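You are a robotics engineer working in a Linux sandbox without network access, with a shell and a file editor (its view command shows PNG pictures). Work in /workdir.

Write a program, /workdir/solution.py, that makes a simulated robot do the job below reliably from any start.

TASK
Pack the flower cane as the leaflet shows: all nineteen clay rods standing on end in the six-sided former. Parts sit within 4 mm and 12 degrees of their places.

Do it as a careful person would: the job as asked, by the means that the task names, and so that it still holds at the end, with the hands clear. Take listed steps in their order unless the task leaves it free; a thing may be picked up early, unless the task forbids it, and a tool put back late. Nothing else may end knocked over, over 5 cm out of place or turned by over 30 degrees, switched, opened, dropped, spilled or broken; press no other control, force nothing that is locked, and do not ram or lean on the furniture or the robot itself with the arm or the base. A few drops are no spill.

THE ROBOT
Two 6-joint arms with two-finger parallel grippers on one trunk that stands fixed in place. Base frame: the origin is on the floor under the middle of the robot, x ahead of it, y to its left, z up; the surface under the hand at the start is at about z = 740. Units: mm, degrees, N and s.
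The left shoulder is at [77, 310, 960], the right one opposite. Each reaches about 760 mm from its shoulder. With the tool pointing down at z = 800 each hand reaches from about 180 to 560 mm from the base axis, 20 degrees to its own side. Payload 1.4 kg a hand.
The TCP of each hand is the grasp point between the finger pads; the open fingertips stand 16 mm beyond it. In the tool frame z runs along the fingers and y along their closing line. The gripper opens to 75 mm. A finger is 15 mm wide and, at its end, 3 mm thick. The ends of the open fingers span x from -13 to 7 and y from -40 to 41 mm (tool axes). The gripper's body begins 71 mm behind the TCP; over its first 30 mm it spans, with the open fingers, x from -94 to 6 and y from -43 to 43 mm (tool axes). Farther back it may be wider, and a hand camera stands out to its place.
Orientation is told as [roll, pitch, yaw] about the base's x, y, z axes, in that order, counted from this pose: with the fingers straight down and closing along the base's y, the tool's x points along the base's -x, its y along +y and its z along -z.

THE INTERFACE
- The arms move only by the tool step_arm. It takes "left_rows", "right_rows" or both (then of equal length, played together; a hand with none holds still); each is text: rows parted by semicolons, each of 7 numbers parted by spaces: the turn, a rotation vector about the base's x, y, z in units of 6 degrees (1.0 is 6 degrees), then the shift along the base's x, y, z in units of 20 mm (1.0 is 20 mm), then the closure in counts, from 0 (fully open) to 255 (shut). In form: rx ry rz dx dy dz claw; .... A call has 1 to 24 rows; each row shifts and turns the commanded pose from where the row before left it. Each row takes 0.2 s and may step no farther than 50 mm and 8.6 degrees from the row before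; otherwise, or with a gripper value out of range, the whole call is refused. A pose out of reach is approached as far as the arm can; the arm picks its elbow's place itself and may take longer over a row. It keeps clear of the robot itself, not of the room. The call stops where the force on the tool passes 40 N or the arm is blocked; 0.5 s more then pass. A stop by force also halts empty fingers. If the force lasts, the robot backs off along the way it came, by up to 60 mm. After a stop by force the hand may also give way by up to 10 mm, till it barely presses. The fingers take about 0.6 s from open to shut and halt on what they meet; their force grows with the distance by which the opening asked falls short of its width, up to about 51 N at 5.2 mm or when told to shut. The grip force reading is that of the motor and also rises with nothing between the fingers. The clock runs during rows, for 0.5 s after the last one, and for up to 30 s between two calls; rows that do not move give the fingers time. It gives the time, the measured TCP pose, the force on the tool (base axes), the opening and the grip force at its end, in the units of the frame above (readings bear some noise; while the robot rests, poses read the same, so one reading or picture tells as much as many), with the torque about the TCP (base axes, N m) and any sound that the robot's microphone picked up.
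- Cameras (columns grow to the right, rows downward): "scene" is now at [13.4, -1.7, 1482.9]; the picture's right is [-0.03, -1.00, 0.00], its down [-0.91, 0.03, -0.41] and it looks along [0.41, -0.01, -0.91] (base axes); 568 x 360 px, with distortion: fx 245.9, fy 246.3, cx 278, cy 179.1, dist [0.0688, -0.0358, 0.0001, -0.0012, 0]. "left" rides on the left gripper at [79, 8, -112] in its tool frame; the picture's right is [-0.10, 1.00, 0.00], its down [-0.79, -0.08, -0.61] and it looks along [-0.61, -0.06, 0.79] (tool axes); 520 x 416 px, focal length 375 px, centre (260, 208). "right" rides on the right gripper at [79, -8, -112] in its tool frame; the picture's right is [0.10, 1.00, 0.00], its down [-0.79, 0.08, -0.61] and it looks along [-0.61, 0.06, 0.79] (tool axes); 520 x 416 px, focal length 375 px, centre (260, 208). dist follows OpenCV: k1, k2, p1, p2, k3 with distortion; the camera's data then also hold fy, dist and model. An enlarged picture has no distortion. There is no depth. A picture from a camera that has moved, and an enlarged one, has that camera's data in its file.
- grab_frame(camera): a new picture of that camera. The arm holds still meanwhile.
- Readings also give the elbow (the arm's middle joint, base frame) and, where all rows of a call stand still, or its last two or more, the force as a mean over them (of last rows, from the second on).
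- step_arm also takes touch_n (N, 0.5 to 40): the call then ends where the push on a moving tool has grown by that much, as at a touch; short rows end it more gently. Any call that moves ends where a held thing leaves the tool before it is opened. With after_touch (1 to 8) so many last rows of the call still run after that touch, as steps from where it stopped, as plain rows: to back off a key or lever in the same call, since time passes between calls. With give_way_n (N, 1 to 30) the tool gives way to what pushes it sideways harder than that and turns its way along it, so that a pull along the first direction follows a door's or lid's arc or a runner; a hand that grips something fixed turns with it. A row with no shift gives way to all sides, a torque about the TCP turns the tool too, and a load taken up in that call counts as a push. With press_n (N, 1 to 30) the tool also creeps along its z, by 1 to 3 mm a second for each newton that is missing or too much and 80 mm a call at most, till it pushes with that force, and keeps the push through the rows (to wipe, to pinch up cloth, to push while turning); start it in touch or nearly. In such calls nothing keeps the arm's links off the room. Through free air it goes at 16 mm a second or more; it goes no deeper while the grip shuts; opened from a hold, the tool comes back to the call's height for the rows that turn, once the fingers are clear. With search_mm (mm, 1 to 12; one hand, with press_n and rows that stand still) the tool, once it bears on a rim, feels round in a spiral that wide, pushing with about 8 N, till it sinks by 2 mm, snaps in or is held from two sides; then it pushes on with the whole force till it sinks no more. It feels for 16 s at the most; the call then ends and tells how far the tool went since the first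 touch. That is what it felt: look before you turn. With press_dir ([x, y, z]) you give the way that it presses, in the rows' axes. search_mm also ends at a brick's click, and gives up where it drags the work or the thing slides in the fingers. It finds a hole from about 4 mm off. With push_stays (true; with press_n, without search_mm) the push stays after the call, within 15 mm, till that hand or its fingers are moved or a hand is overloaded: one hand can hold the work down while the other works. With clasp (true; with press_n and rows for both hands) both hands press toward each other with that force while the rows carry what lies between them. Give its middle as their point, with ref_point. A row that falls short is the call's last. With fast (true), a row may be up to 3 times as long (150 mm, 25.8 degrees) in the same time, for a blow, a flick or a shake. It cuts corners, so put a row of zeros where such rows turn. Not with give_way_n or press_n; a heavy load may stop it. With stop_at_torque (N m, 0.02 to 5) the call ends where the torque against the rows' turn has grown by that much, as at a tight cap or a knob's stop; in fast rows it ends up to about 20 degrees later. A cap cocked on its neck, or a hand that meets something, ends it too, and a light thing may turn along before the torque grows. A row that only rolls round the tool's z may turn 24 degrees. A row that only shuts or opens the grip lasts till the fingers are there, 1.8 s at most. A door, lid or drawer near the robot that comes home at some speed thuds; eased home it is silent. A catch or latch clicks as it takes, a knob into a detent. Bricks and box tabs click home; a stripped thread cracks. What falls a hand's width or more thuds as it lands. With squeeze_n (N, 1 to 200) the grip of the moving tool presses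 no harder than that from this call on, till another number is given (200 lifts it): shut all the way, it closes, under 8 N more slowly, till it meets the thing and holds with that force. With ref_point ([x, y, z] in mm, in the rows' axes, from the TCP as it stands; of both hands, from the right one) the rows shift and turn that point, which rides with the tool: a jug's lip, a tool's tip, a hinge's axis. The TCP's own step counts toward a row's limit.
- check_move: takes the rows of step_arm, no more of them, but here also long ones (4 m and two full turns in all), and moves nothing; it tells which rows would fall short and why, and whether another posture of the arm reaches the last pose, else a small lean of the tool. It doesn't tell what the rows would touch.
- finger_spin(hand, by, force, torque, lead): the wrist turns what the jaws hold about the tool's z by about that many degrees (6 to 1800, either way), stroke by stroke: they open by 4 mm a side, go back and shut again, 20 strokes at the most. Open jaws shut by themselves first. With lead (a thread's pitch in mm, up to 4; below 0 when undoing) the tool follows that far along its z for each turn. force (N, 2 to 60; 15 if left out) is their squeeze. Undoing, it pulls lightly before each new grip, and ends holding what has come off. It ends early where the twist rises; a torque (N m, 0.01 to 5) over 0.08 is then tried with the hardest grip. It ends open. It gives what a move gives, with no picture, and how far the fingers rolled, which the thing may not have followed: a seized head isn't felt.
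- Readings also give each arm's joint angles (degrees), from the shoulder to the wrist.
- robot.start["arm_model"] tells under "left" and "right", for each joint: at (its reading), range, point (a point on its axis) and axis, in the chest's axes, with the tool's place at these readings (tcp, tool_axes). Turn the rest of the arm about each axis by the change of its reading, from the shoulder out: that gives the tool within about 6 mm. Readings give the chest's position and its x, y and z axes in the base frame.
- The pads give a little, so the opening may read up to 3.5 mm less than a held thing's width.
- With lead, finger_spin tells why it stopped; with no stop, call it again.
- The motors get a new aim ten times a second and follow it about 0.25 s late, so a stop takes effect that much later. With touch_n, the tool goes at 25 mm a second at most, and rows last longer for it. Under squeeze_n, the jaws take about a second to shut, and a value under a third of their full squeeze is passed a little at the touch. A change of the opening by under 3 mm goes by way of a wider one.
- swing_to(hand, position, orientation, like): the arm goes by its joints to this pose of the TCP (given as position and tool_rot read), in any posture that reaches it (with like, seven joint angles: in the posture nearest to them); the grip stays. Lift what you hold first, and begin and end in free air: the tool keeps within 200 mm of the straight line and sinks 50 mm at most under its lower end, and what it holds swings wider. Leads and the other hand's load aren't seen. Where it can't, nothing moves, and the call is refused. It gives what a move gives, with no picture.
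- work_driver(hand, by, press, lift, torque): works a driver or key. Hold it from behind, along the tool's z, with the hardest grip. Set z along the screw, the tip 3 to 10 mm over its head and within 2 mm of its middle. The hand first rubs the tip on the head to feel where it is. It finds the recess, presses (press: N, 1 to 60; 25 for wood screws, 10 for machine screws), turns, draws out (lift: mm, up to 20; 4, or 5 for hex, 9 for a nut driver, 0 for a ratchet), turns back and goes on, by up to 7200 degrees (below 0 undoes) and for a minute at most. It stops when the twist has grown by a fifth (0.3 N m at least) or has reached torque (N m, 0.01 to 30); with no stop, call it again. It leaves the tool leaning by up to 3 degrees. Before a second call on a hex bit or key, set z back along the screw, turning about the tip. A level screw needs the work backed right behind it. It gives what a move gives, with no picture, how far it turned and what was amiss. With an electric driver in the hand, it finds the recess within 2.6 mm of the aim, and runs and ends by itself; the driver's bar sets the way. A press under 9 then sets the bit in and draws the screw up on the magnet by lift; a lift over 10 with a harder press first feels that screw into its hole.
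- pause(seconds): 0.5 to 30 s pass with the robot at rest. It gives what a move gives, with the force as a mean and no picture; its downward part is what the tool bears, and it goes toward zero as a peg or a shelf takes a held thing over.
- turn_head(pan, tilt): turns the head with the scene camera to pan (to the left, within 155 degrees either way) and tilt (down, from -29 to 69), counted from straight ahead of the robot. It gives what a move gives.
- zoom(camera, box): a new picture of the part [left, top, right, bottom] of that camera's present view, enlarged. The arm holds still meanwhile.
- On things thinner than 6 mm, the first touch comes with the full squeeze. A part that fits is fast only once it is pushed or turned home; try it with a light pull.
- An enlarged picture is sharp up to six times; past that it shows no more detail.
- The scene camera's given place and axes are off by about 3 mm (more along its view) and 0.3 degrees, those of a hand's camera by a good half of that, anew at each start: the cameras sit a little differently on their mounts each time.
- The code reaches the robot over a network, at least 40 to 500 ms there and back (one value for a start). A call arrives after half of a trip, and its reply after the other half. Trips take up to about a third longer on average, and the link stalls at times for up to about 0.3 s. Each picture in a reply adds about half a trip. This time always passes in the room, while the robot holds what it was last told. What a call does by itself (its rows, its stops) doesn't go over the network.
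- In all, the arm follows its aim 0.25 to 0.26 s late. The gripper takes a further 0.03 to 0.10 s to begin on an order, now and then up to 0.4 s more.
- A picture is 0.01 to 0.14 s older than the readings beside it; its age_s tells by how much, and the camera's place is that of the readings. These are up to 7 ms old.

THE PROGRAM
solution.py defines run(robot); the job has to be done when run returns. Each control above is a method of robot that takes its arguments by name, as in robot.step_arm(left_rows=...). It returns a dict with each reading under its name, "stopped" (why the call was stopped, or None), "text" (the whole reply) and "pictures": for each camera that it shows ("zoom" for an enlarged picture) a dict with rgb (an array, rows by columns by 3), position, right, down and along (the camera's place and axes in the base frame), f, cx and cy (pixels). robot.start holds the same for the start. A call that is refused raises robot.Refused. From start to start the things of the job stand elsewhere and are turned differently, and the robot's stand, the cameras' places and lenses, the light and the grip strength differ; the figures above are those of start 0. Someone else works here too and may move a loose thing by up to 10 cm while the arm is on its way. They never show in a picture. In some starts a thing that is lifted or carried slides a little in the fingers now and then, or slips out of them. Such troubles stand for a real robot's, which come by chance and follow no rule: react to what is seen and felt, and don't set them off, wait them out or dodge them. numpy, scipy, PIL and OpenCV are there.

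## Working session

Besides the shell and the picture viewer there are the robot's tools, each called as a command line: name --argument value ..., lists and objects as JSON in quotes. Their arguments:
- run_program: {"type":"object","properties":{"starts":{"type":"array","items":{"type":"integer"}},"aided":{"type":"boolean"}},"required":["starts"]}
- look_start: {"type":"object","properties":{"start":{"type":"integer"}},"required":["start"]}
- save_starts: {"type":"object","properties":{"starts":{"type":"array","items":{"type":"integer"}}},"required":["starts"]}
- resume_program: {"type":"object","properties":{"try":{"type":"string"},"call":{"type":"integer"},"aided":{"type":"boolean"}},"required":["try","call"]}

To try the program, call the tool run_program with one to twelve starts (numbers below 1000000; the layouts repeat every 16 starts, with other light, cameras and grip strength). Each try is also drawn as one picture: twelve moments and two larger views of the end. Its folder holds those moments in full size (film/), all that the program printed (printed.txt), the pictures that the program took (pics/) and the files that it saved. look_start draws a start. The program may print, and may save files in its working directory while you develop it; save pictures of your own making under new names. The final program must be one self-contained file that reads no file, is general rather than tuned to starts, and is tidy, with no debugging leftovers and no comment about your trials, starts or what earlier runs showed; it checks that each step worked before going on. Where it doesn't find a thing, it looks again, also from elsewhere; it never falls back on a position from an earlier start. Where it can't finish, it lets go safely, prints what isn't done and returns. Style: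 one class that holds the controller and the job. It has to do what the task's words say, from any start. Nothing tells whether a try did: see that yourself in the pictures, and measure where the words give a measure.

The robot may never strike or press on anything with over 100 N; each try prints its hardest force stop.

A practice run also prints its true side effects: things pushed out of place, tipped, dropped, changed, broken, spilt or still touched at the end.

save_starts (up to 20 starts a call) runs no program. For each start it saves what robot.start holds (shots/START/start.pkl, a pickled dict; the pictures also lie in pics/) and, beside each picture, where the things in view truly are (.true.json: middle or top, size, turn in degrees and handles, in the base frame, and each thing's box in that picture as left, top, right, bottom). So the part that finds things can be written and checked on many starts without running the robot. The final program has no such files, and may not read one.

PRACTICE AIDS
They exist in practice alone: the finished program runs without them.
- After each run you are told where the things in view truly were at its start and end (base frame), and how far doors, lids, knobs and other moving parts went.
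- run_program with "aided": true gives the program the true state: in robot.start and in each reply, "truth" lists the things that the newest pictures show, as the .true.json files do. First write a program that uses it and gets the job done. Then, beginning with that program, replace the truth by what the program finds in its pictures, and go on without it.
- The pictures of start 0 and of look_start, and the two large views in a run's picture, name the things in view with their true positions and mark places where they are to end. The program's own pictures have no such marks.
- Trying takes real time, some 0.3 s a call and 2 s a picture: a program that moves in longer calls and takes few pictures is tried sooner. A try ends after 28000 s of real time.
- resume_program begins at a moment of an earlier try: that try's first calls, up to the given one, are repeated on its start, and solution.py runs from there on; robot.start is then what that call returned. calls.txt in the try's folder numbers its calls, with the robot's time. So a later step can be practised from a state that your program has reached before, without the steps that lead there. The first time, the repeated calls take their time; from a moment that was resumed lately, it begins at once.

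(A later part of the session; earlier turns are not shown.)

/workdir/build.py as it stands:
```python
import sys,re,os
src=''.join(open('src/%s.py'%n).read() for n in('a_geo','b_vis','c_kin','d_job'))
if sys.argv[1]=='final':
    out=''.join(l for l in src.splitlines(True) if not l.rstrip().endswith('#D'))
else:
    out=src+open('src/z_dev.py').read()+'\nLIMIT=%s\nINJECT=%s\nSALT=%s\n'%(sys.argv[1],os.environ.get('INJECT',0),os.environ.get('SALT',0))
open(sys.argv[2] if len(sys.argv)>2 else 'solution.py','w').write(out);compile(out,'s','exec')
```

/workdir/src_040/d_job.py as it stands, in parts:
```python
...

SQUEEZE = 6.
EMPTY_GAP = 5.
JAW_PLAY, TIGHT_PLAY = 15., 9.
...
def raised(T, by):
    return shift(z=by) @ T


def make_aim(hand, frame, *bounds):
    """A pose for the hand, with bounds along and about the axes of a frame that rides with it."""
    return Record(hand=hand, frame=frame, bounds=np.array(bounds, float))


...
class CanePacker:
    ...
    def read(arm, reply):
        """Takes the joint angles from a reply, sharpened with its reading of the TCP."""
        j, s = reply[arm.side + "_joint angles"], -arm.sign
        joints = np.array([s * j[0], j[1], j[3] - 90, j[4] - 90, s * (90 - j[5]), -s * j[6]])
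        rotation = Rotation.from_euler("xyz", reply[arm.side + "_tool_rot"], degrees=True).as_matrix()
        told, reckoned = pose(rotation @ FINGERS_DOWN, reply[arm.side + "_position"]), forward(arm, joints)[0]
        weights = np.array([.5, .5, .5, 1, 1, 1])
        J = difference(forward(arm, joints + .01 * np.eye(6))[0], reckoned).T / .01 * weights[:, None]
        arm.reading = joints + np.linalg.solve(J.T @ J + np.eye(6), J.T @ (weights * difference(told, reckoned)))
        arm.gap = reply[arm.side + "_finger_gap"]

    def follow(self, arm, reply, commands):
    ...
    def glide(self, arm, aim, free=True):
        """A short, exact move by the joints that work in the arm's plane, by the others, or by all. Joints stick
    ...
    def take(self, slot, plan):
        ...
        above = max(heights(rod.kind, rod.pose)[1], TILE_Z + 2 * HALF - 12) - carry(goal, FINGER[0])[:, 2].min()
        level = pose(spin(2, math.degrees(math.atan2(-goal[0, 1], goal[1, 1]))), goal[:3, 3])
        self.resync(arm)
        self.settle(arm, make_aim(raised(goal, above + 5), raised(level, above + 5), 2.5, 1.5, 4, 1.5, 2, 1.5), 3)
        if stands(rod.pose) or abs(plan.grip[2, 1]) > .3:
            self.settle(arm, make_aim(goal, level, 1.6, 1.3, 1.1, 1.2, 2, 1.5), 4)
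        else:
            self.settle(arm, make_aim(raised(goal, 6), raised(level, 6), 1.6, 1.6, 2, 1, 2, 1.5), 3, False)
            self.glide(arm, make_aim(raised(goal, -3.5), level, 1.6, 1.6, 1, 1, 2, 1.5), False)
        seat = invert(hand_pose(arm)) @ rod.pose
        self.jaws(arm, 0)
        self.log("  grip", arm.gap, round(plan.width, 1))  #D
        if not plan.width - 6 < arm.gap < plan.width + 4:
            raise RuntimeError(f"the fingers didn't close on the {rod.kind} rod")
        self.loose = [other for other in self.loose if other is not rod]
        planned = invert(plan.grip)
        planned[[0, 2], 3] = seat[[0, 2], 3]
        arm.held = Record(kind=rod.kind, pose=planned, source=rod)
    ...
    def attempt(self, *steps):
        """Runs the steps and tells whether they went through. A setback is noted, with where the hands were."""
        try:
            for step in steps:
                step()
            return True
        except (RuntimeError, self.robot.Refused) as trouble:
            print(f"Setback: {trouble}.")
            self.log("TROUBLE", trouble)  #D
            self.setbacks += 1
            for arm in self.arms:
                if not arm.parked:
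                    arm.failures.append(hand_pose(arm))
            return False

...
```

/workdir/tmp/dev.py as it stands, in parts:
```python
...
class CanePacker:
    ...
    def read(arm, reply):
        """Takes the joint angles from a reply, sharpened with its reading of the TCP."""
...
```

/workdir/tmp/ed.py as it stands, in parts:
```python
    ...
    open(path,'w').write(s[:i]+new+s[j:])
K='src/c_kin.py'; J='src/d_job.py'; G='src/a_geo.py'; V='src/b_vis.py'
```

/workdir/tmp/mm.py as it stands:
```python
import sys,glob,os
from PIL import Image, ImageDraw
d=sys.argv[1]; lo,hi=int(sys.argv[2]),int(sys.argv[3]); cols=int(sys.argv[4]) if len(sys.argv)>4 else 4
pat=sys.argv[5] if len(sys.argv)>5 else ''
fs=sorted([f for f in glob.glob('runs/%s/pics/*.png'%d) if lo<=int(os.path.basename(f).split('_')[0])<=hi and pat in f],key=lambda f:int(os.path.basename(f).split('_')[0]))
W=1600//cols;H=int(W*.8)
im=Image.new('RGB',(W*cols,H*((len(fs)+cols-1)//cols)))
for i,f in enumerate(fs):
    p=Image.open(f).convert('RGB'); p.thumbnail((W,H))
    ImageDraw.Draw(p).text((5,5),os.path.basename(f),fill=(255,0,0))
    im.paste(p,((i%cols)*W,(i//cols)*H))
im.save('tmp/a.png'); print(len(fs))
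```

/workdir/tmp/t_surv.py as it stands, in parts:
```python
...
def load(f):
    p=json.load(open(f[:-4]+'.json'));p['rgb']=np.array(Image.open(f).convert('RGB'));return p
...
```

```bash
cd /workdir && cp tmp/solution_final_040.py solution.py; ls runs/041_start412/pics; cat runs/041_start412/printed.txt | cut -c1-300
```

```text
577_right.json
577_right.png
578_zoom.json
578_zoom.png
579_scene.json
579_scene.png
580_zoom.json
580_zoom.png
time: 1132.1
left_position: [175.1, 523.7, 1001.0]
left_tool_rot: [-0.3, -0.5, 40.5]
left_force: [0.6, 1.2, 0.0]
left_ft_torque: [0.01, -0.03, 0.02]
left_finger_gap: 35.3
left_grasp_force: 0.0
left_joint angles: [-59.8, 4.2, 0.0, 95.4, 80.0, 89.5, -19.3]
left_elbow: [79.9, 334.1, 1222.9]
right_position: [348.6, -419.7, 752.2]
right_tool_rot: [-1.7, -36.5, -33.4]
right_force: [-0.7, -0.6, 1.1]
right_ft_torque: [0.01, 0.02, 0.01]
right_finger_gap: 41.2
right_grasp_force: 0.1
right_joint angles: [-18.7, 20.9, 0.0, 150.8, -26.9, 100.3, 12.0]
right_elbow: [168.0, -336.8, 1207.1]
right joints allow a turn about the tool's z of: [110.0, -140.0]
chest position: [-0.1, -0.2, 960.2]
chest axes: [[1.0, 0.0, 0.0], [0.0, 1.0, 0.0], [0.0, 0.0, 1.0]]
head pan, tilt: [-6.0, 59.0]
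{'name': 'petal rod', 'centre': [258.0, 41.0, 763.0], 'size': [19.0, 22.0, 34.0], 'yaw': -123.0, 'tilt': 0, 'foot_top_z': [746.0, 780.0]}
{'name': 'petal rod', 'centre': [282.0, 92.0, 763.0], 'size': [19.0, 22.0, 34.0], 'yaw': -126.0, 'tilt': 0, 'foot_top_z': [746.0, 780.0]}
{'name': 'petal rod', 'centre': [306.0, 144.0, 763.0], 'size': [19.0, 22.0, 34.0], 'yaw': -125.0, 'tilt': 0, 'foot_top_z': [746.0, 780.0]}
{'name': 'petal rod', 'centre': [326.0, 9.0, 763.0], 'size': [19.0, 22.0, 34.0], 'yaw': -106.0, 'tilt': 0, 'foot_top_z': [746.0, 780.0]}
{'name': 'petal rod', 'centre': [350.0, 61.0, 763.0], 'size': [19.0, 22.0, 34.0], 'yaw': -123.0, 'tilt': 0, 'foot_top_z': [746.0, 780.0]}
{'name': 'petal rod', 'centre': [374.0, 112.0, 763.0], 'size': [19.0, 22.0, 34.0], 'yaw': -118.0, 'tilt': 0, 'foot_top_z': [746.0, 780.0]}
{'name': 'leaf rod', 'centre': [445.0, -69.0, 765.0], 'size': [27.0, 18.0, 34.0], 'yaw': 120.0, 'tilt': 0, 'foot_top_z': [748.0, 782.0]}
{'name': 'leaf rod', 'centre': [484.0, -132.0, 765.0], 'size': [27.0, 18.0, 34.0], 'yaw': -60.0, 'tilt': 0, 'foot_top_z': [748.0, 782.0]}
{'name': 'leaf rod', 'centre': [427.0, -100.0, 765.0], 'size': [27.0, 18.0, 34.0], 'yaw': 180.0, 'tilt': 0, 'foot_top_z': [748.0, 782.0]}
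{'name': 'leaf rod', 'centre': [483.0, -67.0, 765.0], 'size': [27.0, 18.0, 34.0], 'yaw': 60.0, 'tilt': 0, 'foot_top_z': [748.0, 782.0]}
{'name': 'leaf rod', 'centre': [502.0, -100.0, 765.0], 'size': [27.0, 18.0, 34.0], 'yaw': 0.0, 'tilt': 0, 'foot_top_z': [748.0, 782.0]}
{'name': 'leaf rod', 'centre': [361.0, -432.0, 746.0], 'size': [27.0, 18.0, 34.0], 'yaw': 58.0, 'tilt': 90, 'foot_top_z': [733.0, 759.0]}
{'name': 'filler rod', 'centre': [497.0, -81.0, 765.0], 'size': [14.0, 45.0, 34.0], 'yaw': 30.0, 'tilt': 0, 'foot_top_z': [748.0, 782.0]}
{'name': 'filler rod', 'centre': [498.0, -119.0, 765.0], 'size': [14.0, 45.0, 34.0], 'yaw': -30.0, 'tilt': 0, 'foot_top_z': [748.0, 782.0]}
{'name': 'filler rod', 'centre': [464.0, -62.0, 765.0], 'size': [14.0, 45.0, 34.0], 'yaw': 90.0, 'tilt': 0, 'foot_top_z': [748.0, 782.0]}
{'name': 'filler rod', 'centre': [433.0, -120.0, 765.0], 'size': [14.0, 45.0, 34.0], 'yaw': -150.0, 'tilt': 0, 'foot_top_z': [748.0, 782.0]}
time: 1134.6
left_position: [175.0, 523.7, 1001.0]
left_tool_rot: [-0.3, -0.5, 40.5]
left_force: [0.7, 0.5, -0.7]
left_mean force: [0.38, 0.24, 0.14]
left_ft_torque: [0.0, 0.0, -0.01]
left_finger_gap: 35.3
left_grasp_force: 0.1
left_joint angles: [-59.8, 4.2, 0.0, 95.4, 80.0, 89.5, -19.3]
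left_elbow: [79.9, 334.1, 1222.9]
right_position: [348.7, -419.8, 752.2]
right_tool_rot: [-1.6, -36.5, -33.4]
right_force: [0.2, 0.6, 1.1]
right_mean force: [-0.27, 0.41, 1.08]
right_ft_torque: [0.01, 0.0, 0.0]
right_finger_gap: 41.2
right_grasp_force: 0.1
right_joint angles: [-18.8, 20.9, 0.0, 150.8, -27.0, 100.3, 11.9]
right_elbow: [168.0, -336.8, 1207.1]
chest position: [-0.1, -0.2, 960.2]
chest axes: [[1.0, 0.0, 0.0], [0.0, 1.0, 0.0], [0.0, 0.0, 1.0]]
head pan, tilt: [-6.0, 59.0]
```

```bash
cd /workdir && python tmp/mm.py 041_start412 577 580 4
```

```text
4
```

View /workdir/tmp/a.png

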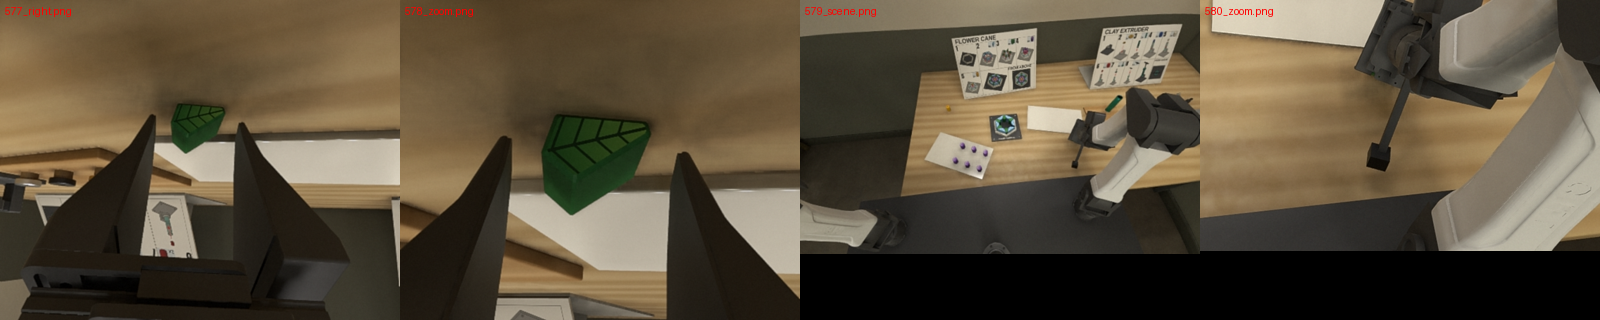

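```bash
cd /workdir && cat > tmp/t_force.py <<'E'
import sys,glob,pickle,numpy as np
exec(open('tmp/dev.py').read())
rows=[]
for run in sorted(glob.glob('runs/02[78]*')+glob.glob('runs/029*')+glob.glob('runs/031*')):
    try: st,calls,mv,sn=pickle.load(open(run+'/log.pkl','rb'))
    except Exception as e: continue
    log=open(run+'/log.txt').read().splitlines()
    out=[];allf=[]
    for n,(name,k,r) in enumerate(calls):
        if name!='step_arm':continue
        side='left' if 'left_rows' in k else 'right'
        f=np.array(r[side+'_force']);allf.append(np.linalg.norm(f))
    for l in log:
        w=l.split()
        if len(w)>2 and w[2]=='grip':
            n=int(w[0])-3;name,k,r=calls[n];side='left' if 'left_rows' in k else 'right'
            if r[side+'_position'][2]<757: out.append((round(r[side+'_position'][2]),round(r[side+'_tool_rot'][1]),round(float(np.linalg.norm(r[side+'_force'])))))
    print(run,out,'max',np.sort(allf)[-4:].round())
E
python tmp/t_force.py
```

```text
runs/027_start224 [] max [5. 5. 5. 5.]
runs/027_start225 [(755, -36, 8)] max [6. 6. 8. 8.]
runs/027_start229 [] max [5. 5. 5. 5.]
runs/027_start231 [] max [5. 5. 5. 6.]
runs/027_start232 [(751, -44, 10)] max [ 6.  6.  7. 10.]
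runs/027_start235 [] max [6. 6. 6. 9.]
runs/027_start236 [(753, -42, 28), (748, -37, 14)] max [13. 14. 15. 28.]
runs/027_start238 [(749, 32, 5)] max [5. 5. 5. 6.]
```

```bash
cd /workdir && cat > tmp/t_force2.py <<'E'
import sys,glob,pickle,numpy as np
exec(open('tmp/dev.py').read())
for run in sorted(glob.glob('runs/02[3-9]*')+glob.glob('runs/039*')):
    try: st,calls,mv,sn=pickle.load(open(run+'/log.pkl','rb'))
    except Exception as e: continue
    log=open(run+'/log.txt').read().splitlines()
    for i,l in enumerate(log):
        w=l.split()
        if len(w)>2 and w[2]=='grip':
            n=int(w[0])-3;name,k,r=calls[n];side='left' if 'left_rows' in k else 'right'
            if r[side+'_position'][2]<758:
                print(run,n,'pitch',r[side+'_tool_rot'][1],'z',[calls[m][2][side+'_position'][2] for m in (n-1,n,n+1,n+2)],'Fz',[calls[m][2][side+'_force'][2] for m in (n-1,n,n+1,n+2)],'Fxy',r[side+'_force'][:2],'miss',log[i-1].split('miss')[1][:22] if 'miss' in log[i-1] else '',' '.join(w[2:]))
E
python tmp/t_force2.py; sed -n '/def grips_on/,/^def [a-z_]*(.*):$/p' src/c_kin.py | head -60
```

```text
runs/023_start193 395 pitch -36.2 z [785.4, 755.3, 755.3, 755.5] Fz [-0.1, 3.1, 1.6, -0.1] Fxy [-0.1, 2.5] miss  [ 1.    0.7  -0.29  0 grip 25.1 25.8
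runs/023_start200 428 pitch -38.2 z [752.8, 753.2, 753.2, 753.4] Fz [0.9, -0.9, 0.0, 0.0] Fxy [0.0, -0.3] miss  [-2.18 -2.55 -1.77 -0 grip 24.6 25.9
runs/023_start204 414 pitch -37.2 z [748.4, 748.2, 748.4, 748.6] Fz [5.2, 12.0, 7.1, 0.0] Fxy [-7.9, 3.8] miss  [ 2.8   0.32 -0.69  0 grip 25.1 25.9
runs/023_start206 681 pitch 31.5 z [749.4, 749.1, 749.6, 749.6] Fz [2.0, 1.6, 1.1, 0.3] Fxy [-0.6, 0.5] miss  [-1.53 -3.83 -4.97 -0 grip 19.0 19.3
runs/024_start208 752 pitch 32.5 z [758.6, 753.6, 754.4, 754.6] Fz [-0.3, 1.8, 0.4, 0.1] Fxy [-1.4, -2.5] miss  [-1.44  2.99 -5.19  0 grip 25.6 25.9
runs/024_start216 441 pitch -37.9 z [758.3, 752.3, 752.5, 752.7] Fz [0.6, 9.4, 5.8, 0.3] Fxy [-4.4, 0.3] miss  [ 1.5   1.12 -3.78  0 grip 25.0 25.9
runs/024_start216 638 pitch -42.1 z [757.7, 751.4, 751.5, 751.7] Fz [0.2, 4.0, 1.7, 0.7] Fxy [-1.5, -0.7] miss  [-1.53 -0.5  -3.35 -0 grip 21.7 22.0
runs/024_start216 686 pitch -41.9 z [758.8, 751.3, 751.6, 751.8] Fz [0.5, 1.7, 0.6, 0.4] Fxy [-2.0, 1.1] miss  [-1.27 -1.64 -2.71 -0 grip 21.5 22.1
runs/024_start216 731 pitch -42.2 z [758.4, 752.5, 752.7, 753.0] Fz [-0.3, 2.3, 0.5, 0.3] Fxy [-0.8, -0.2] miss  [ 0.09 -0.65 -2.92  0 grip 21.8 22.1
runs/024_start216 783 pitch -42.9 z [754.5, 747.2, 747.5, 747.7] Fz [0.2, 5.3, 2.4, 0.5] Fxy [-3.4, -1.4] miss  [-0.84  0.64 -2.72 -0 grip 21.8 22.1
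runs/024_start216 812 pitch -45.8 z [761.9, 754.2, 754.5, 754.5] Fz [-0.4, 5.1, 2.0, -1.0] Fxy [-2.5, -0.2] miss  [-0.24 -1.61 -2.99 -0 grip 21.5 22.1
runs/024_start216 841 pitch -43.2 z [757.4, 750.3, 750.5, 750.7] Fz [0.1, 1.6, 0.2, 0.1] Fxy [-2.4, -1.2] miss  [-0.23 -1.1  -2.29 -0 grip 21.7 22.1
runs/024_start216 967 pitch -45.5 z [761.2, 755.1, 755.1, 755.2] Fz [0.1, 1.1, -0.6, 0.0] Fxy [-2.3, 1.7] miss  [ 0.19  1.46 -2.62  0 grip 21.8 22.1
runs/024_start218 285 pitch -44.3 z [763.4, 756.9, 757.1, 757.2] Fz [0.2, 0.2, -0.4, -0.8] Fxy [-0.9, 0.9] miss  [-0.23  1.02 -1.54  0 grip 44.3 44.6
runs/024_start219 653 pitch -41.4 z [762.0, 757.7, 758.2, 758.1] Fz [0.1, 9.9, 5.2, -0.2] Fxy [-2.7, 3.5] miss  [-1.42  3.35 -4.92  0 grip 16.6 20.4
runs/024_start219 1110 pitch -45.1 z [762.7, 756.0, 756.3, 756.4] Fz [1.0, 4.8, 2.5, -0.2] Fxy [-1.6, 1.1] miss  [-0.97  3.41 -2.55  1 grip 18.9 19.3
runs/024_start219 1136 pitch 35.0 z [760.5, 756.3, 756.8, 756.9] Fz [0.5, 3.3, 0.7, 0.5] Fxy [0.3, -1.0] miss  [ 0.97 -1.39 -5.86 -0 grip 18.9 19.3
runs/024_start220 243 pitch -41.4 z [759.2, 756.0, 756.1, 756.2] Fz [-0.7, 1.1, -0.7, -0.3] Fxy [-0.9, 0.3] miss  [ 1.19 -0.23  0.77 -0 grip 33.5 34.0
runs/024_start220 298 pitch -38.3 z [786.7, 757.7, 757.7, 757.7] Fz [0.5, -0.3, -0.6, -0.6] Fxy [1.3, 1.1] miss  [ 0.48 -0.02  0.2   0 grip 33.5 34.0
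runs/024_start220 435 pitch -31.3 z [781.7, 755.8, 755.7, 755.8] Fz [0.1, 0.2, -0.5, -0.5] Fxy [0.4, 0.5] miss  [ 0.93 -0.55  1.06 -0 grip 33.5 34.5
runs/024_start220 462 pitch -41.3 z [778.5, 750.3, 750.6, 750.6] Fz [1.7, 1.1, 0.8, 0.1] Fxy [0.2, 0.1] miss  [ 0.76  0.12  0.36  0 grip 33.5 34.0
runs/024_start220 482 pitch -36.7 z [755.8, 751.0, 751.2, 751.5] Fz [0.6, 14.4, 4.5, 1.1] Fxy [-4.9, -3.4] miss  [ 0.01 -2.48 -4.31 -0 grip 44.0 44.6
runs/024_start220 714 pitch -36.5 z [753.5, 748.5, 748.6, 748.9] Fz [1.3, 12.9, 4.4, 0.8] Fxy [-6.8, 4.3] miss  [ 2.6   0.55 -4.07  0 grip 24.8 25.9
runs/024_start220 766 pitch -41.0 z [761.5, 756.3, 756.4, 756.6] Fz [0.7, 7.3, 3.1, 0.3] Fxy [-2.5, 1.5] miss  [ 0.34  2.46 -4.07  0 grip 25.0 25.9
runs/024_start220 838 pitch -40.2 z [763.6, 757.3, 758.0, 758.2] Fz [0.8, 10.6, 3.7, -0.1] Fxy [-5.4, 2.7] miss  [ 1.82  0.06 -3.71 -0 grip 25.0 25.9
runs/024_start220 855 pitch -40.5 z [761.3, 756.5, 757.0, 757.3] Fz [0.9, 7.9, 4.8, -0.1] Fxy [-4.0, -0.6] miss  [ 0.79  0.24 -4.56 -0 grip 25.0 25.9
runs/024_start222 298 pitch -45.0 z [762.4, 756.8, 757.1, 757.5] Fz [1.4, 7.2, 4.3, -0.7] Fxy [-4.0, -1.8] miss  [ 0.12  2.82 -3.9   0 grip 44.2 44.6
runs/024_start222 910 pitch -41.1 z [759.7, 752.4, 753.1, 753.1] Fz [0.4, 4.3, 1.7, -0.2] Fxy [-0.8, -1.4] miss  [-0.03  0.78 -2.63 -0 grip 18.7 19.3
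runs/027_start225 483 pitch -36.2 z [761.9, 754.7, 755.1, 755.3] Fz [0.7, 7.4, 3.9, 0.4] Fxy [-2.7, 2.6] miss  [-0.23  1.75 -3.33  0 grip 25.1 25.8
runs/027_start232 396 pitch -43.6 z [756.6, 751.2, 751.4, 751.5] Fz [-0.5, 8.7, 5.6, 0.6] Fxy [-4.5, 1.2] miss  [ 0.13  1.23 -4.06  0 grip 25.1 25.8
runs/027_start235 724 pitch -45.8 z [765.5, 757.8, 758.6, 758.7] Fz [1.1, 7.1, 4.5, 0.6] Fxy [-4.6, -1.1] miss  [ 1.11  0.9  -3.78 -0 grip 18.7 19.3
runs/027_start236 260 pitch -42.2 z [753.8, 753.4, 753.7, 753.9] Fz [11.4, 21.6, 6.7, -0.8] Fxy [-14.6, -9.3] miss  [  2.29   0.31 -11.03 grip 43.8 44.6
runs/027_start236 483 pitch -37.1 z [753.2, 748.1, 748.2, 748.5] Fz [1.8, 12.7, 7.3, 0.4] Fxy [-5.0, 3.5] miss  [ 1.74  0.45 -3.82 -0 grip 24.9 25.9
runs/027_start238 676 pitch 31.7 z [753.5, 748.8, 750.1, 750.2] Fz [0.8, 4.8, 1.0, 0.2] Fxy [-1.7, -0.4] miss  [ 0.72 -1.2  -6.91 -0 grip 18.6 19.3
runs/039_start318 127 pitch -40.8 z [781.4, 755.9, 756.1, 756.4] Fz [0.4, -0.5, 0.3, 0.4] Fxy [-0.4, -0.4] miss  [ 0.39 -0.61  0.73 -0 grip 33.6 34.2
runs/039_start318 148 pitch -40.9 z [757.4, 752.8, 753.3, 753.4] Fz [0.7, 6.2, 2.6, 0.3] Fxy [-1.2, -0.4] miss  [-0.49  0.01 -3.96 -0 grip 44.2 44.6
runs/039_start318 357 pitch -40.7 z [760.9, 752.7, 753.2, 753.5] Fz [0.6, 4.1, 2.1, -0.1] Fxy [-1.2, 1.8] miss  [-0.15 -1.95 -3.12 -0 grip 18.8 19.3
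def grips_on(rod):
    """Every way to take a rod as it rests: the hand's poses in the rod's frame, with widths and costs. A lying
    rod is taken across or by its ends; a filler across only if its thin wings are off the ground."""
    body, T = RODS[rod.kind], rod.pose
    corners, axis = carry(T, body.corners), T[:3, 2]
    top = corners[:, 2].max()
    if stands(T):
        corners = corners[corners[:, 2] > T[2, 3]]
        depth = 11. if rod.kind == "filler" else 8.
        to_top = 13 * np.sign(axis[2]) * axis
        ways = [(T[:3, :3] @ spin(2, angle)[:, 0], carry(T, np.array([x, y, 0])) + to_top, depth, cost)
                for angle, x, y, cost in body.grips]
    else:
        off_ground = 1. if rod.kind in ("filler", "leaf") else 2.5
        depth = top - (corners[:, 2] - axis[2] * body.corners[:, 2]).min() - off_ground
        wings = carry(T, np.array([(7., 22, 0), (7, -22, 0)]))[:, 2].min() - corners[:, 2].min()
        ways = [(np.cross(UP, axis), T[:3, 3] + along * axis, depth - along * axis[2], 0) for along in (-9, -4, 4, 9)
                if rod.kind != "filler" or wings + along * axis[2] > 7]
        ways.append((axis, T[:3, 3], top - T[2, 3] + 2, 1 if abs(axis[2]) < .45 else 6))
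    tilts = np.arange(-45, 56, 5)
    pad = np.insert(np.vstack([dotted(PAD * s + (1 - s) * PAD.mean(0), 1) for s in (1, .8, .6)]), 1, 0, axis=1)
    pads = carry(level_pose(0, tilts, (0, 0, 0)), pad)
    lowest = pads[..., 2].min(1)
    poses, widths, costs = [], [], []
    for (closing, middle, depth, cost), sign in itertools.product(ways, (1, -1)):
        used = pads[..., 2] < lowest[:, None] + min(depth, 10)
        ahead = (pads[..., 0] * used).sum(1) / used.sum(1)
        across = sign * unit(closing * [1, 1, 0])
        span, front = corners @ across, np.cross(across, UP)
        middle = (middle + across * ((span.max() + span.min()) / 2 - middle @ across)) * [1, 1, 0]
        tips = middle - np.outer(ahead, front) + np.outer(top - depth - lowest, UP)
        poses.append(invert(T) @ level_pose(math.degrees(math.atan2(front[1], front[0])), tilts, tips))
        widths += [np.ptp(span)] * len(tilts)
        costs += [cost] * len(tilts)
    return Record(poses=np.vstack(poses), widths=np.array(widths), costs=np.array(costs, float))


def grip_depths(grips):
```

```bash
cd /workdir && python - <<'E'
p='src/d_job.py';s=open(p).read()
s=s.replace('''SQUEEZE = 6.
''','''SQUEEZE, TOUCH = 6., 3.5
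''')
s=s.replace('''        arm.gap = reply[arm.side + "_finger_gap"]
''','''        arm.gap, arm.support = reply[arm.side + "_finger_gap"], reply[arm.side + "_force"][2]
''')
s=s.replace('''            self.glide(arm, make_aim(raised(goal, -3.5), level, 1.6, 1.6, 1, 1, 2, 1.5), False)
''','''            for rise in (1.5, -3.5):
                if arm.support < TOUCH:
                    self.glide(arm, make_aim(raised(goal, rise), level, 1.6, 1.6, 1, 1, 2, 1.5), False)
''')
s=s.replace('''        except (RuntimeError, self.robot.Refused) as trouble:''','''        except (RuntimeError, ValueError, self.robot.Refused) as trouble:''')
s=s.replace('arm.support','arm.upthrust')
open(p,'w').write(s)
E
diff src_040/d_job.py src/d_job.py; cat > tmp/t_force3.py <<'E'
import sys,glob,pickle,numpy as np
exec(open('tmp/dev.py').read())
for run in sorted(glob.glob('runs/02[4-9]*')):
    try: st,calls,mv,sn=pickle.load(open(run+'/log.pkl','rb'))
    except Exception as e: continue
    F=[]
    for n,(name,k,r) in enumerate(calls):
        if name!='step_arm':continue
        side='left' if 'left_rows' in k else 'right'
        if 770<r[side+'_position'][2]<830 and r[side+'_finger_gap']>30 and k[side+'_rows'].split()[-1]!='255' and abs(r[side+'_tool_rot'][1])>25: F.append(r[side+'_force'][2])
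    if F: print(run,len(F),np.round([min(F),np.mean(F),max(F)],1))
E
python tmp/t_force3.py
```

```text
5c5
< SQUEEZE = 6.
---
> SQUEEZE, TOUCH = 6., 3.5
74c74
<         arm.gap = reply[arm.side + "_finger_gap"]
---
>         arm.gap, arm.upthrust = reply[arm.side + "_finger_gap"], reply[arm.side + "_force"][2]
850c850,852
<             self.glide(arm, make_aim(raised(goal, -3.5), level, 1.6, 1.6, 1, 1, 2, 1.5), False)
---
>             for rise in (1.5, -3.5):
>                 if arm.upthrust < TOUCH:
>                     self.glide(arm, make_aim(raised(goal, rise), level, 1.6, 1.6, 1, 1, 2, 1.5), False)
1136c1138
<         except (RuntimeError, self.robot.Refused) as trouble:
---
>         except (RuntimeError, ValueError, self.robot.Refused) as trouble:
runs/024_start208 94 [-1.5  1.7 14.5]
runs/024_start209 24 [-1.7  0.3  2.8]
runs/024_start213 53 [-1.7  0.   1.7]
runs/024_start216 96 [-1.6  0.1  1.5]
runs/024_start218 44 [-1.7  0.1  1.3]
runs/024_start219 63 [-1.5  0.   2.8]
runs/024_start220 75 [-2.4  0.   2.2]
runs/024_start222 32 [-1.6  0.1  2. ]
runs/026_start209 8 [-0.7  0.2  1.1]
runs/027_start224 52 [-1.7  0.1  1.2]
runs/027_start225 51 [-1.6  0.2  4.2]
runs/027_start229 15 [-1.5  0.   1.4]
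runs/027_start231 24 [-1.3 -0.2  1.2]
runs/027_start232 50 [-1.2  0.4  2.5]
runs/027_start235 42 [-1.   0.2  1.4]
runs/027_start236 37 [-1.1  0.1  1.4]
runs/027_start238 19 [-2.2 -0.2  1.3]
```

```bash
cd /workdir && python build.py final && python tmp/lint.py solution.py; cp solution.py tmp/solution_final_042.py; cp -r src src_042
```

```text
unread fields []
unknown self attrs set()
2128 lines; >120: 0 max 120
[]
```

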